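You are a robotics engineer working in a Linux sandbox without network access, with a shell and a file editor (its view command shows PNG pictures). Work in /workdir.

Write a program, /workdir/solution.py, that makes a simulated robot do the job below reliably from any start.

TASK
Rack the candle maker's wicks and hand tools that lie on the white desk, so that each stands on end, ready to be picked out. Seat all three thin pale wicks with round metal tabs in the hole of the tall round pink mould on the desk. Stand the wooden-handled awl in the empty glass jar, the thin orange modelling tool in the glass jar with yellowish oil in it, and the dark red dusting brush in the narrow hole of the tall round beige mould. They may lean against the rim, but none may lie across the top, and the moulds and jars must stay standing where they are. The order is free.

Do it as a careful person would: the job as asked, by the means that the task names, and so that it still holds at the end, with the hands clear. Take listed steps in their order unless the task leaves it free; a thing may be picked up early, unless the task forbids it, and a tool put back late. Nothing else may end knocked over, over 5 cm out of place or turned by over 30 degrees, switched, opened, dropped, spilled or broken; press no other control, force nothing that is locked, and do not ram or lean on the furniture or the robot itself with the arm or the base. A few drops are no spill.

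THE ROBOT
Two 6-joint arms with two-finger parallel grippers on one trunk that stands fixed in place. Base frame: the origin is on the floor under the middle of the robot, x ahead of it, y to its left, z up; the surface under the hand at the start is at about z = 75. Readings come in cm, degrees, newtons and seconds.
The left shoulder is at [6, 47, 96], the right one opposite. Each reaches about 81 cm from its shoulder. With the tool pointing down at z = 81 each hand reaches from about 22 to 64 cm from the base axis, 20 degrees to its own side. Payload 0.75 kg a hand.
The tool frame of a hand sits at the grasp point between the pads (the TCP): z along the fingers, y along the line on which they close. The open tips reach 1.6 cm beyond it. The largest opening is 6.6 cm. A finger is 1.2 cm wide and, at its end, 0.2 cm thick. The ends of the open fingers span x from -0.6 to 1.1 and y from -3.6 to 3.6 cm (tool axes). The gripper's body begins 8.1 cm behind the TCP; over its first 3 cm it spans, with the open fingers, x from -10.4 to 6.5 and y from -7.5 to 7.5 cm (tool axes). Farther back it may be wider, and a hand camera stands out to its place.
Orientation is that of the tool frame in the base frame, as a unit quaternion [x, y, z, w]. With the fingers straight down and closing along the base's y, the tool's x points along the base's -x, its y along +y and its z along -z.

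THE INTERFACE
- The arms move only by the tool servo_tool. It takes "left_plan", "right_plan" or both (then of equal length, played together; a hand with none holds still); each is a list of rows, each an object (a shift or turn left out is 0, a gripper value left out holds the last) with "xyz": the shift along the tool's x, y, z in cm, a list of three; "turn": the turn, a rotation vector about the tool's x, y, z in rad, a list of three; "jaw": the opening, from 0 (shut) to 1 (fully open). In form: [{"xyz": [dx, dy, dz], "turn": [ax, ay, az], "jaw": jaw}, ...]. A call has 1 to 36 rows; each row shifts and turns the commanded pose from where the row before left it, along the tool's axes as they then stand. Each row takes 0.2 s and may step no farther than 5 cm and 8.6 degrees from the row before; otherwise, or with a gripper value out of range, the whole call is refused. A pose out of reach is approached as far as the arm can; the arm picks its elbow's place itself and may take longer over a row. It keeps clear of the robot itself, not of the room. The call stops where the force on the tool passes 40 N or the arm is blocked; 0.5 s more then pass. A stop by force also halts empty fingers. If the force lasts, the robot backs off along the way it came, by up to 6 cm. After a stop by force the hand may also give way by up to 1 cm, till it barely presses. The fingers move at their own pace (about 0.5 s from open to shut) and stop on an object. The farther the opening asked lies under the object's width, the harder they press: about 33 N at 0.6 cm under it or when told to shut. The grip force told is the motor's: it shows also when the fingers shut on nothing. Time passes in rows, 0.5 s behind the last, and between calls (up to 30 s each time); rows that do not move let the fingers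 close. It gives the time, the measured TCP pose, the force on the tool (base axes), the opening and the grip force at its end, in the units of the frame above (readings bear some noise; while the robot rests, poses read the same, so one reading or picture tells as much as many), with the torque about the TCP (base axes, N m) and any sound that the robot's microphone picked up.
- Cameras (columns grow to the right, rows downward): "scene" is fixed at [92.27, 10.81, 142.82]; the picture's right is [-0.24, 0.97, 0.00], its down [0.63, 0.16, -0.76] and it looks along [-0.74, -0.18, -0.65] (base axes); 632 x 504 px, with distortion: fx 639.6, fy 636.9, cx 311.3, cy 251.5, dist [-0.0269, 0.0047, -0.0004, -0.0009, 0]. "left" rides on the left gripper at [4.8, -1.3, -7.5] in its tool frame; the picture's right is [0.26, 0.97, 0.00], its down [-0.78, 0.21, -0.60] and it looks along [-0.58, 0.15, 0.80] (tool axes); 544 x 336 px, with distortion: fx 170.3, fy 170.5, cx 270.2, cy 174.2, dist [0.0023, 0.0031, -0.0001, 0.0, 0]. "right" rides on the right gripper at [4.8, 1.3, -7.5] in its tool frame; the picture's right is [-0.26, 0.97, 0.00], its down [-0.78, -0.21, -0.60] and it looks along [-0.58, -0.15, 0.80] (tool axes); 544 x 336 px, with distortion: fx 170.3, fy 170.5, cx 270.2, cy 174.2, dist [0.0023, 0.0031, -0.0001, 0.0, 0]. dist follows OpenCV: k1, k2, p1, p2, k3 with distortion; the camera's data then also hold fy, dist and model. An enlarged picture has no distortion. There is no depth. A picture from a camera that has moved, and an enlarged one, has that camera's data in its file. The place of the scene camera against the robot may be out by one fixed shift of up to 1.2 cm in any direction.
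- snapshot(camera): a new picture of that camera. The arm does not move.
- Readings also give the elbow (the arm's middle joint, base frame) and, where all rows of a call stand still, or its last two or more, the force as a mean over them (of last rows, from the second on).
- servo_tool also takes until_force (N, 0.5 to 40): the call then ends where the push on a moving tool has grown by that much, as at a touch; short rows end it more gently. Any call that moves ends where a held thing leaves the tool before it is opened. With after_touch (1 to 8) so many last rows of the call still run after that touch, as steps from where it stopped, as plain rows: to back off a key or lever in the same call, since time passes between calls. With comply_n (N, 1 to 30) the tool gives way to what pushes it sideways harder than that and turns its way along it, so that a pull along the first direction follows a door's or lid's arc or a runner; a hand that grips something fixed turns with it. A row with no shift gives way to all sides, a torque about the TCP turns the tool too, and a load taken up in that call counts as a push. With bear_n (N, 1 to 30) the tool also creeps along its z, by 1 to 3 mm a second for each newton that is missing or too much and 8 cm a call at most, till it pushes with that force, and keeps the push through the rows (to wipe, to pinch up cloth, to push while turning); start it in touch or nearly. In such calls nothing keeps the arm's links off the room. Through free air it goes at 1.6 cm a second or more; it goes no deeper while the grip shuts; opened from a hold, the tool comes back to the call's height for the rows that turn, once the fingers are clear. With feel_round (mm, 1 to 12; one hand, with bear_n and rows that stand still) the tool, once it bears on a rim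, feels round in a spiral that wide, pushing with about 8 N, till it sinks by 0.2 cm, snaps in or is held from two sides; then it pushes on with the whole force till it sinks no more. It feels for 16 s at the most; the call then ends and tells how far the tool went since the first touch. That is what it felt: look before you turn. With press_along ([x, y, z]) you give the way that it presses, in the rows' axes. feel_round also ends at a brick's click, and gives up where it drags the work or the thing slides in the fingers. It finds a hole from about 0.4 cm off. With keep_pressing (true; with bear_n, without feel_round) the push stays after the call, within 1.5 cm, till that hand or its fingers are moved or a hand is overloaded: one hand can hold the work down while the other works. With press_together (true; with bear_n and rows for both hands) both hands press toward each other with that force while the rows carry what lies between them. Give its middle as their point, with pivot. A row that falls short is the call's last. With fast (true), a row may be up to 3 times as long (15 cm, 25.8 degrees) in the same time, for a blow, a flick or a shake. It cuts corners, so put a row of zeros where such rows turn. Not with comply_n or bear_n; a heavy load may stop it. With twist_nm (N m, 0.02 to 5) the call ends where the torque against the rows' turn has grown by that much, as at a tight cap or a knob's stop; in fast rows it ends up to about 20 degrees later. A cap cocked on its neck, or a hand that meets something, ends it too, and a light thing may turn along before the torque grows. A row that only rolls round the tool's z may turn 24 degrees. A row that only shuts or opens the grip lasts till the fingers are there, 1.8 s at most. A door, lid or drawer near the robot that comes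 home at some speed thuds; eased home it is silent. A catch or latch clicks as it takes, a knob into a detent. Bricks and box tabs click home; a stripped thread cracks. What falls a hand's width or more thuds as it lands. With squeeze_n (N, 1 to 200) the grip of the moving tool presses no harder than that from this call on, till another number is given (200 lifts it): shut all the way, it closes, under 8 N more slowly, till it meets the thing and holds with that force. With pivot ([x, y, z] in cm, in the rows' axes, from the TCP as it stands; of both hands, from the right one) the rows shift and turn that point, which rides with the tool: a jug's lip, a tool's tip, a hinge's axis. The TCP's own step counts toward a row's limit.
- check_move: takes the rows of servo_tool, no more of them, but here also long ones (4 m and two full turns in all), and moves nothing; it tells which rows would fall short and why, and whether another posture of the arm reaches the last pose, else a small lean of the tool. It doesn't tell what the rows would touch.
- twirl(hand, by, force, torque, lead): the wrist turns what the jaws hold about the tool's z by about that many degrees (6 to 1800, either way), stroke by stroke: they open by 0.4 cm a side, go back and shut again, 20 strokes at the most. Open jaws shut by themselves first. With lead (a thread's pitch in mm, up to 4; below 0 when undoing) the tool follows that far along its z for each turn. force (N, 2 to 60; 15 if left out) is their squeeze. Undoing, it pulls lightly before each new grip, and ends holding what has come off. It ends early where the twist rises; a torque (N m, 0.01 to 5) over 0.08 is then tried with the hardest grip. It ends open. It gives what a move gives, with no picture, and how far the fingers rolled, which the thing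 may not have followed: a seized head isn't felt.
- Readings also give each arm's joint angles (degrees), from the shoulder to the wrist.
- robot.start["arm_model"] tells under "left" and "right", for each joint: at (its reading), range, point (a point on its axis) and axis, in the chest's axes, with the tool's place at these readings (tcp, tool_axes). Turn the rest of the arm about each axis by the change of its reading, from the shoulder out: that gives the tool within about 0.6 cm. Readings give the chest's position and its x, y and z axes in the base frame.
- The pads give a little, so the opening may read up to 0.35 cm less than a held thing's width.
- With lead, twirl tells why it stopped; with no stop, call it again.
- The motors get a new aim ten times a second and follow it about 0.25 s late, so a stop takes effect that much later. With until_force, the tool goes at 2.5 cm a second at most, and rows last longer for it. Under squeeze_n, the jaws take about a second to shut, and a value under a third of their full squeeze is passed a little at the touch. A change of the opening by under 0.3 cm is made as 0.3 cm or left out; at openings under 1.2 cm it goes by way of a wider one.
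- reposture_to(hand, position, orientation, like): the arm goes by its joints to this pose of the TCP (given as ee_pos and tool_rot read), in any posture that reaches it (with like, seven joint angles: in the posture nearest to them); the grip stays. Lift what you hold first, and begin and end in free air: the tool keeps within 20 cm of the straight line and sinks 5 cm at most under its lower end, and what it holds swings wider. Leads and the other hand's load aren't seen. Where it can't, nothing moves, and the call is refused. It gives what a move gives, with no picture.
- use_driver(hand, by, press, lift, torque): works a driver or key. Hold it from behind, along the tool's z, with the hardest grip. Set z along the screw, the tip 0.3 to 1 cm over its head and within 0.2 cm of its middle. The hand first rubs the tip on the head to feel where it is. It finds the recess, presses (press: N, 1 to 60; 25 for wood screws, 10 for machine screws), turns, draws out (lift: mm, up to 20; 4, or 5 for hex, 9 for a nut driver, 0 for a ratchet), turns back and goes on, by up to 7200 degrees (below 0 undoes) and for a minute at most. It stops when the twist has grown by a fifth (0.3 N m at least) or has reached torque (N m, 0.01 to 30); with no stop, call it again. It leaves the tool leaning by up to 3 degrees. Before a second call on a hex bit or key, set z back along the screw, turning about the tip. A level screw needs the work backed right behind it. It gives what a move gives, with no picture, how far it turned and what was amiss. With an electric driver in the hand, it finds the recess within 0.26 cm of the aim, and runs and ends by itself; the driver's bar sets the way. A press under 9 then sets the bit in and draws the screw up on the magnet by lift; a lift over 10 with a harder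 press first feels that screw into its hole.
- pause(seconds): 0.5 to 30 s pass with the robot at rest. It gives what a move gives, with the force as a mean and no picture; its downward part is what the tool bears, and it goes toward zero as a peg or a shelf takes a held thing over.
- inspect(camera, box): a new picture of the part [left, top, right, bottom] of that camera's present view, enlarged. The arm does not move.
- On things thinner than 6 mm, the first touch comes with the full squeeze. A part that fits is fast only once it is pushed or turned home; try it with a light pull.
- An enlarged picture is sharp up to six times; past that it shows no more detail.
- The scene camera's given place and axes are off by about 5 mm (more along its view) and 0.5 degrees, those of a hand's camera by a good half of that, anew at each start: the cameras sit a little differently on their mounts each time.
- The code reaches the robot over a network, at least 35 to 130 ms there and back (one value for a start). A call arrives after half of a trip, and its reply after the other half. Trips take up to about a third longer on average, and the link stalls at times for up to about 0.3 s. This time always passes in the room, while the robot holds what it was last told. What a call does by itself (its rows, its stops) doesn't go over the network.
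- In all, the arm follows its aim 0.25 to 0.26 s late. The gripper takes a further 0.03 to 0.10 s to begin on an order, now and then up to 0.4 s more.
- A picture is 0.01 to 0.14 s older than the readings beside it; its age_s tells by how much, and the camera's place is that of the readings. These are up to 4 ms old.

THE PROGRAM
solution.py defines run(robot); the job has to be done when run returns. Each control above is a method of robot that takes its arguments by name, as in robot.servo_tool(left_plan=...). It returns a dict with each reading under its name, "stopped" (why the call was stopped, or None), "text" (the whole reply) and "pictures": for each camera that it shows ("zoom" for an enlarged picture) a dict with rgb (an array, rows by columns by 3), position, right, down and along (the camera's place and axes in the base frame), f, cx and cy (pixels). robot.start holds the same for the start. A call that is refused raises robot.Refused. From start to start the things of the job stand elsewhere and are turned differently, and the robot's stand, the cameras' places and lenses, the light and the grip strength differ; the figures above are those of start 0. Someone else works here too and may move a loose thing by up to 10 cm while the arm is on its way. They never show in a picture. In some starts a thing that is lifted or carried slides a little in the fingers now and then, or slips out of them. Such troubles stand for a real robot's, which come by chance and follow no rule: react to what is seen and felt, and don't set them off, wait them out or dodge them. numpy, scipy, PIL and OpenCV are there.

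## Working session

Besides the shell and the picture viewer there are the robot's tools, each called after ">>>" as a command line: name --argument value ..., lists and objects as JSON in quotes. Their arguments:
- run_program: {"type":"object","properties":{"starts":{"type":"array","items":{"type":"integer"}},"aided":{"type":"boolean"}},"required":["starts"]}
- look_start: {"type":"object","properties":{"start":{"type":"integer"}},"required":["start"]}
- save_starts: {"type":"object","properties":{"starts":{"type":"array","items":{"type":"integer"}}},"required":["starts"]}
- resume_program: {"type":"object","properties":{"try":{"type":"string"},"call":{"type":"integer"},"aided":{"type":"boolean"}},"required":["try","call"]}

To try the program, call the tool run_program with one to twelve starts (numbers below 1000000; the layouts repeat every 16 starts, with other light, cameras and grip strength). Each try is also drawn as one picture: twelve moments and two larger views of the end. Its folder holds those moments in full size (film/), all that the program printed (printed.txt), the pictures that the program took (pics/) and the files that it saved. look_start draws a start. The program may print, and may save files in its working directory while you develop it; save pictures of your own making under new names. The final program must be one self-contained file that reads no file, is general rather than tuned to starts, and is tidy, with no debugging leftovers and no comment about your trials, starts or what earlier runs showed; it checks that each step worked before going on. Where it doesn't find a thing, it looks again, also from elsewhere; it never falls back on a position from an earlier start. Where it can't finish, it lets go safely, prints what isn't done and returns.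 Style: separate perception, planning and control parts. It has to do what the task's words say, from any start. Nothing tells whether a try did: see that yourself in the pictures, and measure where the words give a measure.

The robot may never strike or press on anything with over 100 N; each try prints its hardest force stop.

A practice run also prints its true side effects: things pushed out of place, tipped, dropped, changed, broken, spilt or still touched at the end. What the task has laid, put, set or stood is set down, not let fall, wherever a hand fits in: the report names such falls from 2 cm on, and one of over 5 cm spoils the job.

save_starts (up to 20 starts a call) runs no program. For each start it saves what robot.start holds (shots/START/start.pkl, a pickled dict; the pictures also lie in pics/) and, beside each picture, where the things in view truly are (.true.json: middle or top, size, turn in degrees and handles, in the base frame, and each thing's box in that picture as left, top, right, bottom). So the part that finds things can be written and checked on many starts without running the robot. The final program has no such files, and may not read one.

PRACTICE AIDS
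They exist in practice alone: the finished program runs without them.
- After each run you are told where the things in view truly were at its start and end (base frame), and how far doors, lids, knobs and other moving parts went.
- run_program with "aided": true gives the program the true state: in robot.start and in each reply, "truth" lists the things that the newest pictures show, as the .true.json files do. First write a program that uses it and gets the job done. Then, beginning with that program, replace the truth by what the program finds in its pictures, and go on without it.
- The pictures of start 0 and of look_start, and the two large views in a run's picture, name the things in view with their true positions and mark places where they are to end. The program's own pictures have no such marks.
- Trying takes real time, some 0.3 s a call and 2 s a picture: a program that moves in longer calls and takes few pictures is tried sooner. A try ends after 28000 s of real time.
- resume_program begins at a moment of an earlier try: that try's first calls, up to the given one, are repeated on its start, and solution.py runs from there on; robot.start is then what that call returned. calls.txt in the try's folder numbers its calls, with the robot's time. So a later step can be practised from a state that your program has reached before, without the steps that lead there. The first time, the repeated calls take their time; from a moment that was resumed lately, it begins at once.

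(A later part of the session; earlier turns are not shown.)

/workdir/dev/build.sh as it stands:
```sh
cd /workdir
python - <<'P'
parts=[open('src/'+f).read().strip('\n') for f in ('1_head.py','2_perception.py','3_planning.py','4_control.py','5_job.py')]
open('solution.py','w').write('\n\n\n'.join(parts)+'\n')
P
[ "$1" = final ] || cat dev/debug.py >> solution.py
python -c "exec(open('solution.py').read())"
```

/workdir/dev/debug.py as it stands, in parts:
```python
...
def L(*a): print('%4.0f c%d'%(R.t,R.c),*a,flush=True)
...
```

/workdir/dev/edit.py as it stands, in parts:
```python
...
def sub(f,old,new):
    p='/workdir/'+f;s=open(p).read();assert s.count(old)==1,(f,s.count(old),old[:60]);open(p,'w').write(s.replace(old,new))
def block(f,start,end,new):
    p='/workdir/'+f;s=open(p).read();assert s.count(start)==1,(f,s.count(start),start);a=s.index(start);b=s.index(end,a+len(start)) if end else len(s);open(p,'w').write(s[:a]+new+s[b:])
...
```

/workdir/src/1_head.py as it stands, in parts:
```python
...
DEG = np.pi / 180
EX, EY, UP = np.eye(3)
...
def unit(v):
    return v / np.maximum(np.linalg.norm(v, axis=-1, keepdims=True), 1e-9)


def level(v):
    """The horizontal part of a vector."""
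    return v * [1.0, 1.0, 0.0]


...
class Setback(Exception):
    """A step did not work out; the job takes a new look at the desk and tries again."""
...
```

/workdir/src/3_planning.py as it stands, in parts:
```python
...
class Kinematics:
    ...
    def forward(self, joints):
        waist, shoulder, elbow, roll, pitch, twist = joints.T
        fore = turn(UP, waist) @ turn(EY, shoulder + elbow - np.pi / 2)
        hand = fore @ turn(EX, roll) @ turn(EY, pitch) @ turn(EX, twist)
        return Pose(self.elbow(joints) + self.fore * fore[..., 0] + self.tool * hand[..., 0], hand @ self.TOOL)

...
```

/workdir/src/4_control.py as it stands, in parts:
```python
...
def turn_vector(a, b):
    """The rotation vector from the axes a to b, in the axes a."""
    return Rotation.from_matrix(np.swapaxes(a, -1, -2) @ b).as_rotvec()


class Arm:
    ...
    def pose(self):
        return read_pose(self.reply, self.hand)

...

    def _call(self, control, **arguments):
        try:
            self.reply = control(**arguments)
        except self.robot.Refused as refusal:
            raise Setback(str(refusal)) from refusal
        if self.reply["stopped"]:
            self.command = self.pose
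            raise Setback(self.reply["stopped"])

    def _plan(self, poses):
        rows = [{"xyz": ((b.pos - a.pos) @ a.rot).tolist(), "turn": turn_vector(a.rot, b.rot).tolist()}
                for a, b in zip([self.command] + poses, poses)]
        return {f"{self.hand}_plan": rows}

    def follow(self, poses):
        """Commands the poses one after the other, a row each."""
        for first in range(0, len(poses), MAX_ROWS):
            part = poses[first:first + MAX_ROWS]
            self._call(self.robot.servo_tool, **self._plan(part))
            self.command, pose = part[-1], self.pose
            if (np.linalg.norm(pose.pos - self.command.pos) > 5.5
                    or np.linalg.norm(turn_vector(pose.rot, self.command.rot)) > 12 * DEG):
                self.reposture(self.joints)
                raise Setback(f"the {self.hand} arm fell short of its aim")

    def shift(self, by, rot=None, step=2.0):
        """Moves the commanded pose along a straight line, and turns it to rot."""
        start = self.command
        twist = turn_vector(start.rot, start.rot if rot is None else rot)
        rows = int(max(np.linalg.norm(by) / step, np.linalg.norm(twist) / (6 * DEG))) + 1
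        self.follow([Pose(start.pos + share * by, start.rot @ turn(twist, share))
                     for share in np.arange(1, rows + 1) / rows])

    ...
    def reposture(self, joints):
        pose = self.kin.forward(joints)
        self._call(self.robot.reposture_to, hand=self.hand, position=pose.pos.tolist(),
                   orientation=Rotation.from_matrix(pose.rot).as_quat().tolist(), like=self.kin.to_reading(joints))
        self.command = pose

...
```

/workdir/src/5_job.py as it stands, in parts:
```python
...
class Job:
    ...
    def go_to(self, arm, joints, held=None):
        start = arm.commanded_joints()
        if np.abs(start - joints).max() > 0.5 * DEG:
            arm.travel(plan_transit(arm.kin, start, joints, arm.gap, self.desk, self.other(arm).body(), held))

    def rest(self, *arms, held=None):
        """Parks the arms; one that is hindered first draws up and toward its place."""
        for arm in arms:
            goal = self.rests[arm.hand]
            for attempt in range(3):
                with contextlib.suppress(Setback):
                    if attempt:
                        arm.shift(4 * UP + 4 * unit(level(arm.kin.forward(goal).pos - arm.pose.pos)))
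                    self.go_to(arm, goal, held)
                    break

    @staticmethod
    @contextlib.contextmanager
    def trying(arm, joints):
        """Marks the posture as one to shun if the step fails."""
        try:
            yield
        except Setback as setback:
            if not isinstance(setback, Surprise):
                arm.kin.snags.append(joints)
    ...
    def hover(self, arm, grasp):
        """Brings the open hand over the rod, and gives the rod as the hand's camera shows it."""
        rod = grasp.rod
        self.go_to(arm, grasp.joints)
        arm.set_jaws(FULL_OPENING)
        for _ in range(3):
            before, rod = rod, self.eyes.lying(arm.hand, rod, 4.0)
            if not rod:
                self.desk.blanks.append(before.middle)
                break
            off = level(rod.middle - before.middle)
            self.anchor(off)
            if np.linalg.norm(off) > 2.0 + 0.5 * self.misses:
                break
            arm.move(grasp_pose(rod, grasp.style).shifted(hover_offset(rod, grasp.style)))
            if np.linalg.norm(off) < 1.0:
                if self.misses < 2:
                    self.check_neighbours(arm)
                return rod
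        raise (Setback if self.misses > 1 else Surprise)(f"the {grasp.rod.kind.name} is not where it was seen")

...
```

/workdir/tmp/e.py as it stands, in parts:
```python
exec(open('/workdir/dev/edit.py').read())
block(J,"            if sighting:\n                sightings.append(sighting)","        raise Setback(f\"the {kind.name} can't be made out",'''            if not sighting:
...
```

```bash
cd /workdir && cat dev/debug.py | head -150; cat dev/edit.py; tail -40 runs/033_start301/out.txt; ls runs | tail -5
```

```text
# ---- development wrapper
import pickle,traceback,time as _time
np.set_printoptions(precision=2,suppress=True,linewidth=200)
NAMES={'tabbed wick':WICK,'wooden awl':AWL,'orange modelling tool':MODELLING_TOOL,'dusting brush':BRUSH}
class Rec:
    def __init__(s,robot): s.r=robot;s.start=robot.start;s.Refused=robot.Refused;s.aided='truth' in robot.start;s.n=0;s.c=0;s.t=0;s.log=[];s.fits=[]
    def __getattr__(s,name):
        def call(**k):
            s.c+=1;r=getattr(s.r,name)(**k)
            if 'time_s' in r: s.t=r['time_s']
            if r.get('pictures'): s.n+=1
            if name=='reposture_to': L('REPOSTURE')
            if name=='check_move' and any('fall short' in a for a in r): L('CHECK',r['text'][:400])
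            return r
        return call
R=None
def L(*a): print('%4.0f c%d'%(R.t,R.c),*a,flush=True)
def draw_rod(im,v,r,c=(0,0,255)):
    s=np.linspace(0,r.kind.length,40);side=unit(np.cross(r.axis,r.foot-v.place));Q=r.kind.radius(s)[:,None]+(0.15 if r.kind.tab else 0)
    P=v.project(np.r_[r.at(s)+Q*side,(r.at(s)-Q*side)[::-1]]);cv2.polylines(im,[np.int32(P*16)],True,c,1,cv2.LINE_AA,4)
    P=v.project(arc(r.foot[None],side[None],np.cross(side,r.axis)[None],r.kind.tab or .1,np.arange(0,360,20))[0]);cv2.polylines(im,[np.int32(P*16)],True,(0,200,0),1,cv2.LINE_AA,4)
def draw_holder(im,v,h,c=(0,0,255)):
    for r,z in((h.kind.hole,0),(h.kind.radius,0),(h.kind.radius,h.kind.height)):
        for p in v.project(h.mouth-z*UP+r*heading(np.arange(0,360,10)*DEG)): cv2.circle(im,tuple(np.int32(p*16)),12,c,-1,cv2.LINE_AA,4)
def plain(x): return ('rod',x.kind.name,x.foot,x.axis) if isinstance(x,Rod) else ('holder',x.kind.name,x.mouth) if isinstance(x,Holder) else [plain(y) for y in x] if isinstance(x,(list,tuple)) else x
def save(tag,v,rods=(),holders=(),text='',args=()):
    im=np.ascontiguousarray(np.clip(v.rgb,0,255).astype(np.uint8))
    for r in rods: draw_rod(im,v,r)
    for h in holders: draw_holder(im,v,h)
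    cv2.putText(im,'c%d %s %s'%(R.c,tag,text),(4,22),0,0.7,(255,0,0),2)
    R.log.append(dict(tag=tag,c=R.c,n=getattr(v,'n',R.n),place=v.place,matrix=v.matrix,tint=v.tint,args=plain(args),jpg=cv2.imencode('.jpg',im[...,::-1],[1,80])[1]))
def wrap(owner,name):
    def deco(f):
        g=globals()[name] if owner is None else getattr(owner,name)
        h=lambda *a,**k:f(g,*a,**k)
        globals().__setitem__(name,h) if owner is None else setattr(owner,name,h)
    return deco
def truth(kind,near):
    T=R.snapshot(camera='scene')['truth']
    nm={PINK_MOULD:'tall pink tulip mould',BEIGE_MOULD:'tall rosebud mould'}.get(kind.holder,'empty candle jar')
    h=min([np.array(o['centre']) for o in T if o['name']==nm],key=lambda c:np.linalg.norm(c-near),default=near);h=np.r_[h[:2],75+kind.holder.height]
    return h,[(np.array(o['centre'])-h,o['tilt'],o['foot_top_z'][0]) for o in T if NAMES.get(o['name']) is kind and o['centre'][2]>77]
@wrap(Eyes,'_part')
def _(g,*a): v=g(*a);v.n=R.n;return v
@wrap(Eyes,'look')
def _(g,*a): R.v=g(*a);return R.v
@wrap(Eyes,'plan')
def _(g,*a): n=R.n;R.v=g(*a);R.v.n=(n+1,R.n);return R.v
@wrap(None,'fit_lying')
def _(g,*a): R.fit=g(*a);return R.fit
@wrap(None,'best_fit')
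def _(g,*a,**k): f=g(*a,**k);R.fits=R.fits[-1:]+[f];return f
@wrap(Eyes,'lying')
def _(g,s,hand,rod,reach):
    try: return g(s,hand,rod,reach)
    finally: f=R.fit;save('close',R.v,[f],text='%.2f'%f.score,args=(rod,reach));L('  close %.2f'%f.score,(f.middle-rod.middle)[:2],'%.1f'%np.degrees(np.cross(rod.axis,f.axis)[2]))
@wrap(None,'sight_holder')
def _(g,v,h,reach,step):
    f=g(v,h,reach,step);R.seen=f
    if len(reach)==3: save('wide',pin(v,f,h),[],[h],'%.2f'%f.score,(h,))
    return f
@wrap(Eyes,'holder')
def _(g,s,cam,h,pts):
    p=g(s,cam,h,pts);f=R.seen;d=unit(f.mouth-R.v.place)
    R.pin='%s %.2f %.1f r%.0f'%(cam[0],f.score,np.linalg.norm(np.cross(d,f.mouth-h.mouth)),np.degrees(f.axis@unit(np.cross(d,UP))));R.h=h
    save('pin' if p else 'nopin',pin(R.v,f,h),[],[h],R.pin,(h,cam))
    if not p: L('  NOPIN',R.pin)
    elif len(pts)==1 and pts[0] is h.mouth: L('    nb',h.kind.name,R.pin)
    return p
@wrap(None,'sight_tab')
def _(g,v,rod):
    x=g(v,rod);f=R.fits[-1];save('tab',v,[f],[R.h],'%.2f pin %s'%(f.score,R.pin),(rod,));L('    tab %.2f'%f.score,f.foot-rod.foot,'pin',R.pin);return x
@wrap(None,'fit_held')
def _(g,v,rod,reach):
    f=g(v,rod,reach);save('held',v,[f],[R.h],'%.2f pin %s'%(f.score,R.pin),(rod,reach));L('    held %.2f'%f.score,f.foot-rod.foot,'pin',R.pin);return f
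@wrap(None,'fuse')
def _(g,*a): R.fused=g(*a);return R.fused
@wrap(None,'find_standing')
def _(g,views,kind,h,most,cap):
    F=g(views,kind,h,most,cap)
    for v in views: save('stand',v,F,[h],' '.join('%.2f'%f.score for f in F),(h,most))
    L('  standing %d/%d views %d'%(len(F),len(most),len(views)),*['%.2f %s t%.0f'%(f.score,(f.at(kind.length/2)-h.mouth).round(1),np.degrees(np.arccos(f.axis[2]))) for f in F])
    if R.aided: L('      true',*['%s t%s f%s'%t for t in truth(kind,h.mouth)[1]])
    return F
@wrap(Job,'measure')
def _(g,s,arm,wary,rough):
    g(s,arm,wary,rough);k=s.held.kind;h=s.desk.holders[k.holder];rod=s.held.in_base(arm.pose);o=''
    if R.aided:
        m,T=truth(k,h.mouth);c=rod.at(k.length/2)-h.mouth
        if T: t=min(T,key=lambda t:np.linalg.norm(t[0]-c));o='ERR %s true tilt %s anchor %s'%(c-t[0],t[1] if k.tab else '',(h.mouth-m)[:2].round(1))
    L('  measured','rough' if rough else 'fine',rod.foot-h.mouth,'doubt %.2f mis %.1f tilt %.1f'%(R.fused[1],R.fused[0].score,np.degrees(np.arccos(rod.axis[2]))),o)
@wrap(Job,'take_in')
def _(g,s,cam):
    g(s,cam);d=s.desk;save('plan',R.v,d.lying+d.standing(),d.holders.values(),cam)
    L('survey',cam,*['%s %.2f %s'%(k.name[0],h.score,h.mouth[:2].round(1)) for k,h in d.holders.items()],'|',*['%s %.2f %s'%(r.kind.name[0],r.score,r.middle[:2].round()) for r in d.lying])
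@wrap(Job,'rack')
def _(g,s,x): L('RACK',x.rod.kind.name,x.rod.middle,'%.1f'%x.cost,x.hand,x.style,(x.joints/DEG).round());g(s,x)
@wrap(None,'plan_seating')
def _(g,*a,**k):
    p=g(*a,**k)
    if p and not k: L('  seating %.1f'%p.cost,(p.joints/DEG).round(),p.seat,'away',p.away)
    return p
@wrap(None,'plan_transit')
def _(g,kin,start,goal,opening,desk,other,held=None):
    J=g(kin,start,goal,opening,desk,other,held);P=kin.forward(J);b=kin.body(P,J,opening);room=clearance(b,desk);ap=balls_apart(b,other);hr=9
    if held:
        stem=held.at(np.linspace(0,held.kind.length,8));hr=clearance((P.pos[:,None]+stem@np.swapaxes(P.rot,1,2),np.full(8,0.6)),desk).min()
    if room.min()<0.5 or ap<2 or hr<0.8: L('  TIGHT',kin.hand,'%.1f %.1f %.1f apart %.1f held %.1f'%(room[0],room.min(),room[-1],ap,hr))
    return J
@wrap(Arm,'feel_down')
def _(g,s,target,beyond,point=np.zeros(3),step=0.25):
    m=g(s,target,beyond,point,step);L('  feel',m,s.pose.pos+s.pose.rot@point-target);return m
@wrap(Arm,'set_jaws')
def _(g,s,o,wait=0):
    b=s.gap;g(s,o,wait)
    if wait: L('  jaws',b,'->',s.gap)
def run(robot):
    global R
    R=Rec(robot);t=_time.process_time()
    with open('out.txt','w') as f, contextlib.redirect_stdout(f):
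        try: Job(R).run()
        except Exception: print('CRASH',traceback.format_exc())
        L('end; cpu %.0f'%(_time.process_time()-t))
    pickle.dump(R.log,open('log.pkl','wb'))
    print(''.join(l[:110] for l in open('out.txt') if l[0].isalpha())[-700:])
import re
def sub(f,old,new):
    p='/workdir/'+f;s=open(p).read();assert s.count(old)==1,(f,s.count(old),old[:60]);open(p,'w').write(s.replace(old,new))
def block(f,start,end,new):
    p='/workdir/'+f;s=open(p).read();assert s.count(start)==1,(f,s.count(start),start);a=s.index(start);b=s.index(end,a+len(start)) if end else len(s);open(p,'w').write(s[:a]+new+s[b:])
H,P,N,C,J,D='src/1_head.py','src/2_perception.py','src/3_planning.py','src/4_control.py','src/5_job.py','dev/debug.py'
    h=lambda *a,**k:f(g,*a,**k)
                    ~^^^^^^^^^^
  File "solution.py", line 1789, in _
    def _(g,s,x): L('RACK',x.rod.kind.name,x.rod.middle,'%.1f'%x.cost,x.hand,x.style,(x.joints/DEG).round());g(s,x)
                                                                                                             ~^^^^^
  File "solution.py", line 1642, in rack
    self.seat(arm, wary)
    ~~~~~~~~~^^^^^^^^^^^
  File "solution.py", line 1599, in seat
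    self.measure(arm, wary, rough=True)
    ~~~~~~~~~~~~^^^^^^^^^^^^^^^^^^^^^^^
  File "solution.py", line 1727, in <lambda>
    h=lambda *a,**k:f(g,*a,**k)
                    ~^^^^^^^^^^
  File "solution.py", line 1779, in _
    g(s,arm,wary,rough);k=s.held.kind;h=s.desk.holders[k.holder];rod=s.held.in_base(arm.pose);o=''
    ~^^^^^^^^^^^^^^^^^^
  File "solution.py", line 1551, in measure
    self.watch(helper, holder.mouth, eyes, axis=expected.axis)
    ~~~~~~~~~~^^^^^^^^^^^^^^^^^^^^^^^^^^^^^^^^^^^^^^^^^^^^^^^^
  File "solution.py", line 1376, in watch
    self.go_to(arm, joints)
    ~~~~~~~~~~^^^^^^^^^^^^^
  File "solution.py", line 1345, in go_to
    arm.travel(plan_transit(arm.kin, start, joints, arm.gap, self.desk, self.other(arm).body(), held))
    ~~~~~~~~~~^^^^^^^^^^^^^^^^^^^^^^^^^^^^^^^^^^^^^^^^^^^^^^^^^^^^^^^^^^^^^^^^^^^^^^^^^^^^^^^^^^^^^^^^
  File "solution.py", line 1274, in travel
    if f"{self.hand} hand would fall short" in self.robot.check_move(**self._plan(outline)):
                                               ~~~~~~~~~~~~~~~~~~~~~^^^^^^^^^^^^^^^^^^^^^^^
  File "solution.py", line 1701, in call
    s.c+=1;r=getattr(s.r,name)(**k)
             ~~~~~~~~~~~~~~~~~^^^^^
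           ~~~~~~~~~~~~^^
Refused: row 30 goes too far

 392 c555 end; cpu 57
033_start312
033_start313
033_start314
033_start315
034_start301
```

```bash
cd /workdir && cat src/2_perception.py
```

```text
# ======================================================================================
# Perception
# ======================================================================================

PLAN_DETAIL = 14.0          # pixels per cm in a plan of the desk
SURE_ROD, SURE_HOLDER = 0.45, 0.72          # the least scores of things that count as seen
CLEAR_ROD = 0.7             # the same for a lying rod of a kind that was thought to be racked
DESK_SPOTS = combinations(np.arange(*WORK_X, 1.5), np.arange(*WORK_Y, 1.5), (DESK_Z,)).T


def ramp(value, zero, one):
    return np.clip((value - zero) / (one - zero), 0, 1)


def blurred(layer, sigma):
    return cv2.GaussianBlur(layer, (0, 0), sigma) if sigma else layer


class View:
    """A picture, the pinhole camera that took it, and the layers that things are sought in.

    Tint is the logarithm of the white desk's colour. Where the picture shows nothing, it is black."""

    def __init__(self, rgb, place, matrix, tint):
        self.rgb, self.place, self.matrix, self.tint = rgb, place, matrix, tint
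        self.blur = 0.0
        self.free = np.ones(rgb.shape[:2], np.float32)      # 0 where the picture is accounted for
        self._layers = {}

    @classmethod
    def of(cls, picture, tint=None):
        lens = np.array([[picture["f"], 0, picture["cx"]], [0, picture["f"], picture["cy"]], [0, 0, 1]])
        axes = np.array([picture["right"], picture["down"], picture["along"]])
        view = cls(np.asarray(picture["rgb"], np.float32), np.array(picture["position"], float), lens @ axes, tint)
        if tint is None:
            colours = np.log(view.sample(view.rgb, DESK_SPOTS[None])[0] + 8)
            whiteness = colours.min(1)
            view.tint = np.median(colours[whiteness > np.sort(whiteness)[-20] - 0.4], 0)
        return view

    def but(self, **changes):
        """The same picture with another camera, blur or mask."""
        view = copy.copy(self)
        vars(view).update(changes)
        return view

    def without(self, rods):
        """The same picture with the rods masked, so that they are not taken for others."""
        free = self.free.copy()
        for rod in rods:
            side = (rod.kind.thickness / 2 + 0.15) * unit(np.cross(rod.axis, rod.foot - self.place))
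            head = rod.head + 0.5 * rod.axis
            corners = np.array([rod.foot - side, rod.foot + side, head + side, head - side])
            cv2.fillConvexPoly(free, np.int32(self.project(corners).round()), 0.0)
        return self.but(free=free)

    @property
    def size(self):
        return np.array(self.rgb.shape[1::-1])

    def project(self, points):
        rays = (points - self.place).reshape(-1, 3) @ self.matrix.T
        return (rays[:, :2] / np.maximum(rays[:, 2:], 0.5)).reshape(*points.shape[:-1], 2)

    def cast(self, pixels, z):
        """Where the rays through the pixels reach the height z."""
        rays = np.insert(np.asarray(pixels, float), 2, 1, axis=-1) @ np.linalg.inv(self.matrix).T
        return self.place + rays * (z - self.place[2]) / rays[..., 2:]

    def sample(self, layer, points):
        pixels = self.project(points).astype(np.float32).reshape(len(points), -1, 2)
        return cv2.remap(layer, pixels, None, cv2.INTER_LINEAR).reshape(points.shape[:-1] + layer.shape[2:])

    def layer(self, make, *arguments):
        """What make draws from this picture, blurred; each is worked out once."""
        sharp, soft = ((make, arguments, blur) for blur in (0.0, self.blur))
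        if sharp not in self._layers:
            self._layers[sharp] = make(self.but(blur=0.0), *arguments).astype(np.float32)
        if soft not in self._layers:
            self._layers[soft] = blurred(self._layers[sharp], self.blur)
        return self._layers[soft]

    def outline(self, lines):
        """How well edges run along the pieces of lines given by their points: 1 at best, 0 by chance."""
        across, down = np.moveaxis(unit(np.diff(self.project(lines), axis=-2)), -1, 0)
        edge = self.sample(self.layer(edges), (lines[..., 1:, :] + lines[..., :-1, :]) / 2)
        return edge[..., 0] * (down ** 2 - across ** 2) - 2 * edge[..., 1] * across * down


def tones(view):
    """Brightness, redness and yellowness against the desk, as logarithms."""
    red, green, blue = np.moveaxis(np.log(blurred(view.rgb, 0.7) + 8) - view.tint, -1, 0)
    bright = np.maximum(red, green)
    return np.dstack([bright - np.percentile(bright[::4, ::4], 92), red - green, green - blue])


def edges(view):
    """Edges as vectors up to 1 long, at twice the angle of their normal, so that their sign drops out."""
    weighted = view.layer(tones) * np.float32([1.0, 1.0, 1.5])
    dx, dy = (cv2.Sobel(weighted, -1, *order, scale=1 / 8) for order in ((1, 0), (0, 1)))
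    xx, yy, xy = (blurred(product.sum(2), 0.8) for product in (dx * dx, dy * dy, dx * dy))
    return np.dstack([xx - yy, 2 * xy]) / (np.sqrt(xx + yy) * (np.sqrt(xx + yy) + 0.015) + 1e-9)[..., None]


def shown(view):
    """0 on the black robot and where there is no picture."""
    bright, red, _ = np.moveaxis(view.layer(tones), -1, 0)
    return ramp(bright + 2 * np.maximum(red - 0.15, 0), -1.1, -0.8)


def likeness(view, colour):
    """1 where the picture has the colour. A pale one differs so little from the desk that it is given
    a gentle slope, on which only the contrast to the surroundings counts."""
    bright, red, yellow = np.moveaxis(view.layer(tones), -1, 0)
    strength = np.dot(colour, colour)
    if strength < 0.05:
        return 4 * np.exp(-5 * np.sqrt((red - colour[0]) ** 2 + (yellow - colour[1]) ** 2
                                       + (0.2 * np.minimum(bright + 0.4, 0)) ** 2))
    along = (red * colour[0] + yellow * colour[1]) / strength
    aside = np.abs(red * colour[1] - yellow * colour[0]) / strength
    return ramp(along, 0.5, 0.75) * ramp(along, 1.55, 1.3) * ramp(aside, 0.3, 0.15)


def greyness(view, colour):
    """0 on a holder of that red colour, in light or shade, and 1 on a grey or pale thing before it."""
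    return ramp(view.layer(tones)[..., 1] / colour[0], 0.7, 0.15)


def plan_view(tiles, low, high):
    """Joins pictures from one place into the view of a camera there that looks straight down at the
    part of the desk between the corners low and high."""
    place = tiles[0].place
    f = PLAN_DETAIL * (place[2] - DESK_Z)
    row, column = PLAN_DETAIL * (place[:2] - low)
    matrix = np.array([[f, 0, column], [0, f, row], [0, 0, 1]]) @ np.array([EY, EX, -UP])
    size = tuple(int(n) for n in PLAN_DETAIL * np.subtract(high, low)[::-1])
    total = 0
    for tile in tiles:
        across, down = (np.clip(np.minimum(np.arange(n), np.arange(n)[::-1]) - 3, 0, 40) for n in tile.size)
        weight = np.outer(down, across).astype(np.float32)
        total = total + cv2.warpPerspective(np.dstack([tile.rgb * weight[..., None], weight]),
                                            matrix @ np.linalg.inv(tile.matrix), size)
    return View(total[..., :3] / np.maximum(total[..., 3:], 1e-3), place, matrix, tiles[0].tint)


def arc(middle, first, second, radius, degrees):
    """Points round a batch of middles, from the direction first toward second."""
    angle = np.asarray(degrees)[:, None] * DEG
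    return middle[:, None] + radius * (np.cos(angle) * first[:, None] + np.sin(angle) * second[:, None])


def rod_scores(view, rods, sunk=0.0):
    """How well each of a batch of rods shows in the view, but for a length that is sunk in a holder.

    Its body must stand out by its colour and stop at its ends, and the rest must show its outline."""
    kind = rods.kind
    side = np.cross(rods.axis, unit(rods.foot - view.place))
    side, sine = unit(side), max(np.linalg.norm(side, axis=-1).mean(), 0.4)

    def beside(distances, offsets):
        return rods.at(distances)[:, None] + np.asarray(offsets)[..., None] * side[:, None, None]

    start, end = max(kind.body[0], sunk), kind.body[1]
    near_ends = np.r_[start + 0.2, start + 0.5, end - 0.5, end - 0.2]
    past_ends = np.r_[start, start, end, end] + np.r_[-0.2, -0.6, 0.6, 0.2] / sine ** 2     # seen end-on, they bulge
    distances = np.r_[near_ends, past_ends, np.linspace(start + 1, end - 1, 11)]
    radius = kind.radius(np.clip(distances, start, end))
    strip = beside(distances, [-radius - 0.2, radius + 0.2, 0 * radius, -radius / 2, radius / 2])
    colour = view.sample(view.layer(likeness, kind.colour), strip)
    free = view.sample(view.free, strip[:, 2])
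    contrast = free * np.tanh(1.5 * np.maximum(colour[:, 2:].mean(1) - colour[:, :2].max(1), 0))
    if kind.tab:
        # An edge may pass through the pale colour, but only a stem differs from both sides alike.
        left, right, inside = np.moveaxis(view.sample(view.layer(tones), strip[:, :3]) * [0.15, 1, 1], 1, 0)
        contrast *= ramp(np.sum(unit(inside - left) * unit(inside - right), -1), -0.2, 0.3)
        across = view.sample(view.layer(tones), beside(np.zeros(1), kind.tab * np.c_[[-0.65, 0.65, -1.6, 1.6]]))
        rest = view.outline(arc(rods.foot, side, np.cross(side, rods.axis), kind.tab, np.arange(0, 361, 30)))
        rest = rest.mean(1) + 0.5 * np.tanh(4 * np.linalg.norm(across[:, :2] - across[:, 2:], axis=-1).min((1, 2)))
    else:
        bare = np.linspace(*((end, kind.length - 0.3) if end < kind.length else (0.5, start)), 8)
        rest = view.outline(beside(bare, np.outer([-1, 1], kind.radius(bare)))).mean((1, 2))
    covered = 1 - free * view.sample(view.layer(shown), strip[:, 2])
    body = np.maximum(contrast, 0.3 * covered)[:, 8:].mean(1)
    ends = (contrast[:, :4] * free[:, 4:8] - contrast[:, 4:8]).mean(1)
    return body * (0.85 if sunk else 0.7 + 0.3 * rest) + 0.25 * ends


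def tab_scores(view, rods):
    """How well each of a batch of upright rods shows its tab, as a grey disc before its red holder."""
    kind = rods.kind
    side = unit(np.cross(rods.axis, rods.foot - view.place))

    def grey(share):
        ring = arc(rods.foot, side, np.cross(side, rods.axis), share * kind.tab, np.arange(0, 360, 15))
        return view.sample(view.layer(greyness, kind.holder.colour), ring).mean(1)

    return grey(0.4) * grey(0.8) * (1 - grey(1.25))


def holder_scores(view, holders):
    """How well each of a batch of holders shows in the view, by its outline and its mouth or content."""
    kind, mouth = holders.kind, holders.mouth
    left = unit(np.cross(holders.axis, mouth - view.place))
    far = np.cross(left, holders.axis)
    all_round = np.arange(0, 361, 20)

    def ring(radius, degrees=all_round, middle=mouth):
        return arc(middle, far, left, radius, degrees)

    drops = np.linspace(0.5, 0.8 * kind.height, 6)[:, None] * holders.axis[..., None, None, :]
    flanks = view.outline(ring(kind.radius, (-95, 95))[:, :, None] - drops).mean((1, 2))
    if kind.glass:
        rim = np.mean([view.outline(ring(1.015 * radius)) for radius in (kind.hole, kind.radius)], (0, 2))
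        inside = np.hstack([ring(1.5, all_round[1::3], mouth - drop * holders.axis) for drop in (4.2, 5.5)])
        oily = np.median(view.sample(view.layer(tones), inside)[..., 2], 1) > 0.08
        return rim + 0.3 * flanks - 0.4 * (oily != (kind is OIL_JAR))
    hole = 0
    for width in (0.15, 0.35, 0.6):
        inner, outer = (view.sample(view.layer(tones), ring(kind.hole + by, all_round[1:]))[..., 0]
                        for by in (-width, width))
        hole += np.tanh((outer - inner) / 0.3).mean(1) / 3
    face = ring(0.75 * kind.radius, all_round[1:])
    face = np.minimum(view.sample(view.layer(likeness, kind.colour), face), 1).mean(1)
    return face * (0.9 * hole + 0.2 * flanks)


def best_fit(view, scores, vary, reach, step, rounds=3):
    """The thing that shows best among vary(offsets), on a grid of offsets and then on finer ones.

    Where the picture leaves it open, small offsets are preferred."""
    reach, step, best = np.array(reach, float), np.array(step, float), np.zeros(len(reach))
    pull = 0.02 / reach ** 2
    for _ in range(rounds):
        grid = best + combinations(*(np.arange(-n, n + 1) for n in np.round(reach / step))).T * step
        parts = np.array_split(grid, len(grid) // 2000 + 1)
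        values = np.concatenate([scores(view, vary(*part.T[..., None])) for part in parts])
        index = np.argmax(values - grid ** 2 @ pull)
        best, reach, step = grid[index], step, step / 3
    return replace(vary(*best[:, None]), score=values[index])


def fit_lying(view, rod, reach, swing=9 * DEG):
    """The lying rod as the view shows it, within reach (along and across) of where it is thought to be."""
    along = unit(level(rod.axis))
    across = np.cross(UP, along)
    fine = 1.0 if rod.kind.tab else 2.0

    def vary(ahead, aside, angle):
        return lying_rod(rod.kind, rod.middle + ahead * along + aside * across, along + angle * across)

    return best_fit(view, rod_scores, vary, (*reach, swing), (0.45, 0.12 * fine, 1.5 * DEG * fine))


def fit_holder(view, holder, reach):
    return best_fit(view, holder_scores, lambda x, y: holder.shifted(x * EX + y * EY), (reach, reach), (0.15, 0.15))


def peaks(layer, spacing, most):
    """Rows and columns of the highest local maxima."""
    tops = np.argwhere((layer > 0) & (layer >= cv2.dilate(layer, np.ones((spacing, spacing), np.uint8))))
    return tops[np.argsort(-layer[tuple(tops.T)])[:most]]


def on_desk(points):
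    return np.all((points[..., :2] > (WORK_X[0], WORK_Y[0])) & (points[..., :2] < (WORK_X[1], WORK_Y[1])), -1)


def seek_holders(plan, kind, known):
    """Likely places of a holder of that shape in a plan of the desk: the known ones, and where
    edges form a ring as wide as its mouth."""
    scale = (plan.place[2] - DESK_Z) / (plan.place[2] - DESK_Z - kind.height) * PLAN_DETAIL
    radius = scale * ((kind.hole + kind.radius) / 2 if kind.glass else kind.hole)
    down, across = np.indices((2 * int(radius) + 17,) * 2) - (int(radius) + 8)
    distance = np.hypot(across, down) + 1e-6
    ring = np.exp(-((distance - radius) / 3) ** 2) / distance ** 2
    edge = plan.layer(edges)
    votes = (cv2.filter2D(edge[..., 0], -1, ring * (across ** 2 - down ** 2))
             + cv2.filter2D(edge[..., 1], -1, ring * 2 * across * down))
    mouths = plan.cast(peaks(votes, 15, 80)[:, ::-1], DESK_Z + kind.height)
    mouths = mouths[on_desk(mouths)]
    if len(mouths):
        mouths = mouths[np.argsort(-holder_scores(plan.but(blur=1.5), Holder(kind, mouths)))[:8]]
    return [fit_holder(plan, Holder(kind, mouth), 0.6) for mouth in [*known, *mouths]]


def find_holders(plan, desk):
    """The holders in a plan of the desk. One that is still where it was is taken on less evidence."""
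    found = {}
    for kind in HOLDER_KINDS:
        known = [desk.holders[kind].mouth] if kind in desk.holders else []
        best = SURE_HOLDER
        for holder in seek_holders(plan, kind, known):
            score = holder.score + sum(0.2 * (np.linalg.norm(holder.mouth - mouth) < 1) for mouth in known)
            free = all(np.linalg.norm(holder.mouth - other.mouth) > 5.5
                       for other in found.values() if other.kind is not kind)
            if score > best and free:
                found[kind], best = holder, score
    return found


def tab_shade(view, rod):
    """From -1 to 1, how much darker than the desk round it the foot of a lying rod is."""
    side = np.cross(UP, rod.axis)[None]
    tab = arc(rod.foot[None], side, UP[None], 0.6 * rod.kind.tab, np.arange(0, 360, 30))
    round_it = arc(rod.foot[None], side, -rod.axis[None], 3 * rod.kind.tab, np.arange(-30, 211, 20))
    tab, round_it = (view.sample(view.layer(tones), points)[..., 0] for points in (tab, round_it))
    return np.tanh((np.percentile(round_it, 35) - tab.mean()) / 0.15)


def desk_share(view, rod):
    """How much of what is beside a lying rod looks like the white desk."""
    aside = (rod.kind.thickness / 2 + 0.8) * np.cross(UP, rod.axis)
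    spots = rod.at(np.linspace(0, rod.kind.length, 12)) + np.array([[aside], [-aside]])
    bright, red, yellow = view.sample(view.layer(tones), spots).T
    return np.mean((bright > -0.6) & (np.hypot(red, yellow) < 0.13))


def seek_rods(plan, kind):
    """Likely places of a rod of that kind in a plan of the desk, starting from thin streaks of its colour."""
    width = int(PLAN_DETAIL * (2 * kind.thickness + 0.3)) | 1
    thin = cv2.morphologyEx(plan.layer(likeness, kind.colour), cv2.MORPH_TOPHAT, np.ones((width, width), np.uint8))
    seeds = peaks(blurred(np.minimum(thin, 1), max(width / 8, 1.5)) - 0.2, 15, 1000)
    seeds = plan.cast(seeds[:, ::-1], DESK_Z + np.mean(kind.rest))
    directions = heading(np.arange(0, 360, 2 if kind.tab else 4) * DEG)
    leads = []
    for seed in seeds[on_desk(seeds)][:100 * kind.count]:
        scores = rod_scores(plan, lying_rod(kind, seed, directions))
        forth = directions[scores.argmax()]
        back = directions[np.argmax(scores + (directions @ forth < -0.9))]
        leads.append((scores.max(), seed, (forth, back)))
    rods = []
    for _, seed, ways in sorted(leads, key=lambda lead: -lead[0]):
        if len(rods) < kind.count + 4 and all(segment_distance(seed, rod.foot, rod.head) > 0.6 for rod in rods):
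            ways = [fit_lying(plan, lying_rod(kind, seed, way), (5, 0.6), 3 * DEG) for way in ways]
            rod = max(ways, key=lambda way: way.score + 0.5 * tab_shade(plan, way))
            if all(np.linalg.norm(rod.middle - other.middle) > 1 for other in rods):
                rods.append(rod)
    return rods


def rod_distance(rod, foot, head):
    """How far most of the rod's body is from the line between the two points."""
    return np.median(segment_distance(rod.at(np.linspace(*rod.kind.body, 7)), foot, head))


def clearest(rods, desk, spacing):
    """Of all that was taken for lying rods the clearest: one in each place, and no more than there can be."""
    kept = []
    for rod in sorted(rods, key=lambda each: -each.score):
        most = rod.kind.count if rod.score > CLEAR_ROD else desk.missing(rod.kind)
        if (sum(other.kind is rod.kind for other in kept) < most
                and all(rod_distance(rod, other.foot, other.head) > spacing for other in kept)):
            kept.append(rod)
    return kept


def find_rods(plan, desk):
    """The rods that lie in a plan of the desk, leaving out those that stand in the holders."""
    def in_plan(points):
        return plan.cast(plan.project(np.array(points)), DESK_Z + 0.4)

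    found = []
    for rod in (rod for kind in ROD_KINDS for rod in seek_rods(plan, kind)):
        rod.score -= 0.15 * sum(np.linalg.norm(rod.middle - blank) < 4 for blank in desk.blanks)
        taken = [rod_distance(rod, *in_plan([other.foot, other.head])) < 2.0 for other in desk.standing()]
        for holder in desk.holders.values():
            taken.append(segment_distance(holder.at(0), rod.foot, rod.head) < holder.kind.radius - 0.7)
            if holder.kind is rod.kind.holder and desk.mates(rod.kind):
                taken.append(segment_distance(in_plan(holder.mouth), rod.foot, rod.head) < holder.kind.hole + 0.5)
        if rod.score > SURE_ROD and desk_share(plan, rod) > 0.3 and not any(taken):
            found.append(rod)
    return clearest(found, desk, 1.0)


def sight_holder(view, holder, reach, step):
    """Where the holder seems to be to a camera that is turned against its readings. Reach and step
    count aside, up, round the line of sight and, if given, along it."""
    sight = holder.mouth - view.place
    side = unit(np.cross(UP, sight))

    def vary(aside, up, roll, farther=0.0):
        swing = turn(up * side + aside * np.cross(side, unit(sight)) + roll * sight, 1 / np.linalg.norm(sight))
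        mouth = view.place + swing @ sight + farther * (swing @ unit(sight))
        return Holder(holder.kind, mouth, axis=swing @ holder.axis)

    return best_fit(view.but(blur=1.0), holder_scores, vary, reach, step, rounds=2)


def pin(view, seen, holder):
    """The view with its camera moved so that the seen holder comes to where that is thought to be.
    Whatever it shows near the holder is then right relative to it."""
    back = turn_between(seen.axis, UP)
    return view.but(place=holder.mouth + back @ (view.place - seen.mouth), matrix=view.matrix @ back.T)


def across_sight(view, rod):
    """Two directions square to the line of sight to the rod: across the rod and along it."""
    side = unit(np.cross(rod.axis, rod.middle - view.place))
    return side, unit(np.cross(rod.middle - view.place, side))


def fit_held(view, rod, reach):
    """The rod in the air as the view shows it, at the distance where it is thought to be."""
    side, up = across_sight(view, rod)
    centre = np.mean(rod.kind.body)
    fine = 1.0 if rod.kind.tab else 2.0

    def vary(ahead, aside, angle, nod):
        axis = unit(rod.axis + angle * side + nod * np.cross(side, rod.axis))
        return Rod(rod.kind, rod.middle + ahead * up + aside * side - centre * axis, axis)

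    return best_fit(view, rod_scores, vary, (max(reach, 2.0), reach, (5 + 3 * reach) * DEG, 4 * DEG),
                    (0.3, 0.12 * fine, 1.5 * DEG * fine, 4 * DEG))


class Sighting(NamedTuple):
    eye: np.ndarray
    rod: Rod
    marks: list             # distance from the foot, and doubts across and along the rod


def sight_rod(view, rod, reach, roll):
    """What a pinned view, whose camera may be rolled by that much, shows of a rod in the air, or
    None. If need be, it is sought farther off."""
    for wider in (1, 1.8):
        seen = fit_held(view, rod, wider * reach)
        if seen.score > SURE_ROD:
            return Sighting(view.place, seen, [(at, 0.08 + roll * (at + 2), 0.3 + 0.03 * at) for at in rod.kind.body])
    return None


def sight_tab(view, rod):
    """What a pinned view shows of the tab of a rod that is close over its holder, or None. The
    stems are all alike, but those that stand in the holder show no tab."""
    side, up = across_sight(view, rod)
    seen = best_fit(view, tab_scores, lambda a, b: rod.shifted(a * side + b * up), (2.0, 1.6), (0.1, 0.1))
    return Sighting(view.place, seen, [(0.0, 0.12, 0.18)]) if seen.score > SURE_ROD else None


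def fuse(sightings, expected):
    """The rod that best explains what pinned views show of it, by least squares on its foot and
    head. Also gives how far its foot may be off: without bounds, if the views disagree."""
    length = expected.kind.length
    rows, values = [], []

    def claim(direction, shares, rod, doubt):
        rows.append(np.outer(shares, direction).ravel() / doubt)
        values.append(rows[-1] @ np.r_[rod.foot, rod.head])

    for direction, doubt in ((EX, 2.5), (EY, 2.5), (UP, 1.0)):
        claim(direction, (0.3, 0.7), expected, doubt)
        claim(direction, (-1, 1), expected, 4 * DEG * length)
    claim(expected.axis, (-1, 1), expected, 0.02)
    for eye, rod, marks in sightings:
        side = unit(np.cross(rod.axis, rod.foot - eye))
        for distance, across, along in marks:
            shares = (1 - distance / length, distance / length)
            claim(side, shares, rod, across)
            claim(unit(np.cross(side, rod.at(distance) - eye)), shares, rod, along)
    rows, values = np.array(rows), np.array(values)
    spread = np.linalg.inv(rows.T @ rows)
    foot, head = np.split(spread @ rows.T @ values, 2)
    misfit = np.sum((rows @ np.r_[foot, head] - values) ** 2) / (len(rows) - 6)
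    doubt = np.sqrt(np.linalg.eigvalsh(spread[:2, :2])[-1]) if misfit < 2.2 else np.inf
    return Rod(expected.kind, foot, unit(head - foot), misfit), doubt


def looks_double(view, rod):
    """Whether a stem shows so wide before its red holder that there are two side by side."""
    side, _ = across_sight(view, rod)
    offsets = np.linspace(-3, 3, 25)[:, None] * rod.kind.thickness * side
    strip = rod.at(np.linspace(0.3, 0.9, 12) * rod.kind.length)[:, None] + offsets
    grey = view.sample(view.layer(greyness, rod.kind.holder.colour) * view.free, strip)
    widths = grey[np.all(grey[:, [0, -1]] < 0.2, 1)].sum(1) / 4
    return len(widths) > 2 and np.median(widths) > 1.55


def find_standing(views, kind, holder, known, most):
    """The rods, so many at most, that pinned views show standing in the holder. Any beyond the known
    ones has to show well in several; where the views leave it open, a known one keeps its place."""
    depth, hole = holder.kind.height - holder.kind.floor, holder.kind.hole

    def within(radius, x, y):
        return (x * EX + y * EY) * radius / np.maximum(np.hypot(x, y), radius)

    def vary(foot_x, foot_y, neck_x, neck_y):
        foot = within(hole - 1.5 * kind.tab, foot_x, foot_y) - depth * UP
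        return Rod(kind, holder.mouth + foot, unit(within(hole + 0.2, neck_x, neck_y) - foot))

    def each_view(all_views, rods):
        return np.array([rod_scores(view, rods, depth - 0.2) for view in all_views])

    def scores(all_views, rods):
        strays = [np.linalg.norm(rods.head - holder.mouth - rod.head, axis=-1) for rod in known]
        bonus = 0.1 * ramp(np.min(strays, 0, initial=np.inf), 1.5, 0.5)
        return np.sqrt(np.maximum(each_view(all_views, rods), 0.1)).mean(0) ** 2 + bonus

    found = []
    reach = np.array([hole - 1.5 * kind.tab] * 2 + [hole] * 2)
    while len(found) < most:
        rest = [view.without(found) for view in views]
        rod = best_fit(rest, scores, vary, reach, reach / [4, 4, 11, 11], 2)
        showings = np.sum(each_view(rest, Rod(kind, rod.foot[None], rod.axis[None])) > SURE_ROD)
        if showings < (1 if len(found) < len(known) and rod.score > SURE_ROD else 2):
            break
        found.append(rod)
    for rod in list(found):
        rest = [view.without(other for other in found if other is not rod) for view in views]
        if len(found) < min(len(known), most) and sum(looks_double(view, rod) for view in rest) > 1:
            found.append(rod)
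    return found


class Eyes:
    """Takes enlarged pictures with the three cameras."""

    def __init__(self, robot):
        self.robot = robot
        self.scene = View.of(robot.start["pictures"]["scene"])

    def _whole(self, camera):
        return self.scene if camera == "scene" else View.of(self.robot.snapshot(camera=camera)["pictures"][camera])

    def _part(self, camera, whole, low, high):
        reply = self.robot.inspect(camera=camera, box=[int(edge) for edge in (*low, *high)])
        return View.of(reply["pictures"]["zoom"], whole.tint).but(place=whole.place)

    def look(self, camera, points, margin):
        """A view of the points with a margin round them, as far as the camera takes them in."""
        whole = self._whole(camera)
        pixels = whole.project(np.array(points)[:, None] + margin * np.r_[np.eye(3), -np.eye(3)]).reshape(-1, 2)
        low = np.clip(pixels.min(0), 0, whole.size - 40)
        return self._part(camera, whole, low, np.clip(pixels.max(0), low + 40, whole.size))

    def plan(self, camera):
        """A plan of the desk; of a hand's camera, the part under it."""
        whole = self._whole(camera)
        spots = DESK_SPOTS
        if camera != "scene":
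            spots = spots[np.linalg.norm(level(spots - whole.place), axis=1) < 32]
        tile = whole.size / 3
        stride = (whole.size - tile) / 3
        pixels = np.r_[whole.project(spots), [whole.size / 2]]
        pixels = pixels[np.all((pixels >= 0) & (pixels < whole.size), 1)]
        corners = stride * np.unique(np.clip(np.round((pixels - tile / 2) / stride), 0, 3).astype(int), axis=0)
        tiles = [self._part(camera, whole, corner, corner + tile) for corner in corners]
        return plan_view(tiles, spots.min(0)[:2] - 6, spots.max(0)[:2] + 6)

    def lying(self, hand, rod, reach):
        """The lying rod as the hand's camera shows it, or None."""
        view = self.look(hand, [rod.foot, rod.head], reach + 0.5).but(blur=0.7)
        seen = fit_lying(view, rod, (reach, reach))
        return seen if seen.score > SURE_ROD else None

    def holder(self, camera, holder, points):
        """A view of the holder and the points, pinned to the holder; None if it doesn't show that.
        The scene camera has told where the holder is, while a hand's camera has to find it first."""
        seen, roll = holder, 0.3 * DEG
        if camera != "scene":
            wide = self.look(camera, [holder.at(4)], 10.0)
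            seen, roll = sight_holder(wide, holder, (6, 6, 7 * DEG), (0.17, 0.17, 3.5 * DEG)), 4 * DEG
        points = np.r_[holder.mouth + 2 * np.array([EX, -EX, EY, -EY]), [holder.at(1.5)], points]
        view = self.look(camera, points + seen.mouth - holder.mouth, 3.0)
        seen = sight_holder(view, seen, (0.6, 0.6, roll, 2.0), (0.12, 0.12, roll / 2, 1.0))
        return pin(view, seen, holder) if seen.score > SURE_HOLDER - 0.22 else None
```

```bash
cd /workdir && cp -r src src_bak5 && python - <<'E'
exec(open('/workdir/dev/edit.py').read())
sub(C,'''    def _call(self, control, **arguments):
        try:
            self.reply = control(**arguments)
        except self.robot.Refused as refusal:
            raise Setback(str(refusal)) from refusal
        if self.reply["stopped"]:''','''    def _ask(self, control, **arguments):
        try:
            return control(**arguments)
        except self.robot.Refused as refusal:
            raise Setback(str(refusal)) from refusal

    def _call(self, control, **arguments):
        self.reply = self._ask(control, **arguments)
        if self.reply["stopped"]:''')
sub(C,'''            if (np.linalg.norm(pose.pos - self.command.pos) > 5.5
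                    or np.linalg.norm(turn_vector(pose.rot, self.command.rot)) > 12 * DEG):
                self.reposture(self.joints)
                raise''','''            if (any("out of reach" in key for key in self.reply) or np.linalg.norm(pose.pos - self.command.pos) > 5.5
                    or np.linalg.norm(turn_vector(pose.rot, self.command.rot)) > 12 * DEG):
                self.command = pose
                with contextlib.suppress(Setback):      # gives the motors an aim that is known exactly
                    self.reposture(self.joints)
                raise''')
sub(C,'''in self.robot.check_move(**self._plan(outline)):''','''in self._ask(self.robot.check_move, **self._plan(outline)):''')
block(J,'''            for attempt in range(3):
                with contextlib.suppress(Setback):
                    if attempt:''','''    @staticmethod''','''            for _ in range(3):
                with contextlib.suppress(Setback):
                    self.go_to(arm, goal, held)
                    break
                for way in (UP, unit(level(arm.kin.forward(goal).pos - arm.pose.pos))):
                    with contextlib.suppress(Setback):
                        arm.shift(4 * way)

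''')
sub(D,"""            if name=='reposture_to': L('REPOSTURE')
""","""            if name=='reposture_to': L('REPOSTURE')
            if any('out of reach' in a for a in r): L('OUTOFREACH',name,[(a,r[a]) for a in r if 'out of reach' in a])
""")
E
sh dev/build.sh; grep -n "RACK\|seating\|Trying\|CHECK" runs/033_start301/out.txt | cut -c1-220 | head -30
```

```text
2:   4 c13 RACK wick [36.61 11.46 75.32] 1.1 left [ 7.8  1.  10.   0. ] [-46.  36.  79.  -8.  72. -43.]
9:  25 c38   seating 0.1 [-60.  22. 133. -65. -72.  23.] [ 0.33 -0.56 -3.9 ] away [-0.94 -0.    0.33]
22:  62 c91 RACK wick [26.14 20.36 75.32] 7.3 left [7.8 1.  5.  0. ] [-56.   9. 125.   6.  44. 119.]
29:  84 c114   seating 4.8 [-60.  27. 126. -78. -81.  26.] [ 0.33  0.56 -3.9 ] away [-0.91 -0.24  0.33]
42: 126 c167 RACK wick [26.06 28.78 75.32] 7.7 left [7.8 1.  0.  0. ] [-43.   1. 136.   0.  43. 137.]
49: 148 c190   seating 6.3 [-67.  33. 120. -81. -89.  26.] [-0.56 -0.33 -3.9 ] away [-0.91 -0.24  0.33]
65: 184 c239 CHECK left hand would fall short: row 17, 18, 19, 20, 21, 22, 23, 24, 25 (row 17: joint 6 at its end (1 is at the shoulder); short by 0.6 cm and 3.0 degrees; another posture of the arm reaches the last pose)
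67: 186 c249 CHECK left hand would fall short: row 22, 23, 24, 25, 26, 27, 28, 29 (row 22: joint 6 at its end (1 is at the shoulder); short by 0.1 cm and 3.0 degrees; another posture of the arm reaches the last pose)
69: 194 c264 RACK modelling tool [ 32.83 -10.99  75.45] 0.5 left [10.2 -1.  25.   0. ] [-64.  49.  58.  -5.  48.  12.]
70: 194 c265 CHECK left hand would fall short: row 15, 16, 17, 18, 19, 20 (row 15: joint 2 at its end (1 is at the shoulder); short by 1.5 cm and 3.0 degrees; no clear posture reaches the last pose from here)
71:Trying again: the left arm can't go that way
72: 194 c266 CHECK left hand would fall short: row 15, 16, 17, 18 (row 15: joint 6 at its end (1 is at the shoulder); short by 0.8 cm and 6.0 degrees; another posture of the arm reaches the last pose)
74: 199 c279 RACK modelling tool [ 32.87 -11.03  75.45] 1.4 right [10.2  1.  25.   0. ] [ 62.  40.  76. -18.  83. -40.]
80: 219 c301   seating 0.9 [ 52.  50.  53. -52.  27.  90.] [-0.8   1.39 -6.1 ] away [-0.83 -0.45  0.33]
84: 226 c308 CHECK left hand would fall short: row 28, 29, 30, 31, 32, 33 (row 28: joint 6 at its end (1 is at the shoulder); short by 0.8 cm and 4.0 degrees; no clear posture reaches the last pose from here; it does wit
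85:Trying again: the left arm can't go that way
86: 226 c309 CHECK left hand would fall short: row 22, 23, 24 (row 22: joint 6 at its end (1 is at the shoulder); short by 1.0 cm and 9.0 degrees; another posture of the arm reaches the last pose)
88: 232 c324   seating 0.9 [ 52.  50.  54. 128. -27. -90.] [-0.8   1.39 -6.1 ] away [-0.83 -0.45  0.33]
90: 240 c329 CHECK left hand would fall short: row 8, 9, 10, 11, 12, 13 (row 8: joint 2 at its end (1 is at the shoulder); short by 3.0 cm and 4.0 degrees; no clear posture reaches the last pose from here)
91:Trying again: the left arm can't go that way
92: 240 c330 CHECK left hand would fall short: row 15, 16, 17, 18, 19, 20, 21, 28, 29, 30 (row 15: joint 5 at its end (1 is at the shoulder); short by 0.5 cm and 1.0 degrees; another posture of the arm reaches the last p
94: 246 c345   seating 1.1 [ 52.  45.  77.  -2. -22. -22.] [ 1.6 -0.  -6.1] away [-0.57 -0.76  0.33]
96: 254 c350 CHECK left hand would fall short: row 7, 8, 9, 10, 11, 12, 13, 14, 15, 16, 17, 18, 19, 20, 21, 22, 23, 24 (row 7: joint 5 at its end (1 is at the shoulder); short by 1.4 cm and 10.0 degrees; no clear posture
97:Trying again: the left arm can't go that way
98: 254 c351 CHECK left hand would fall short: row 17, 18, 19, 20, 21, 22, 23, 24, 25, 26, 33, 34, 35 (row 17: joint 5 at its end (1 is at the shoulder); short by 1.4 cm and 6.0 degrees; no clear posture reaches the last
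100: 260 c366   seating 1.1 [  56.   47.   69. -103.   31.  141.] [ 0.   1.6 -6.1] away [-0.86 -0.39  0.33]
102: 268 c371 CHECK left hand would fall short: row 3, 4, 5, 6, 7, 8, 9, 10, 11, 12, 13, 14, 15, 16, 17, 18, 19, 20, 21, 22, 23, 24 (row 3: joint 5 at its end (1 is at the shoulder); short by 0.8 cm and 14.0 degrees; no 
103:Trying again: the left arm can't go that way
104: 268 c372 CHECK left hand would fall short: row 3, 4, 5, 6, 7, 8, 9, 10, 11, 12, 13, 14, 15, 16, 17, 18, 19, 20, 21, 22, 23, 24, 25, 28, 29, 30, 31, 32, 33 (row 3: joint 5 at its end (1 is at the shoulder); short by 
106: 273 c387   seating 1.2 [ 56.  47.  69.  77. -31. -39.] [ 0.   1.6 -6.1] away [-0.86 -0.39  0.33]
```

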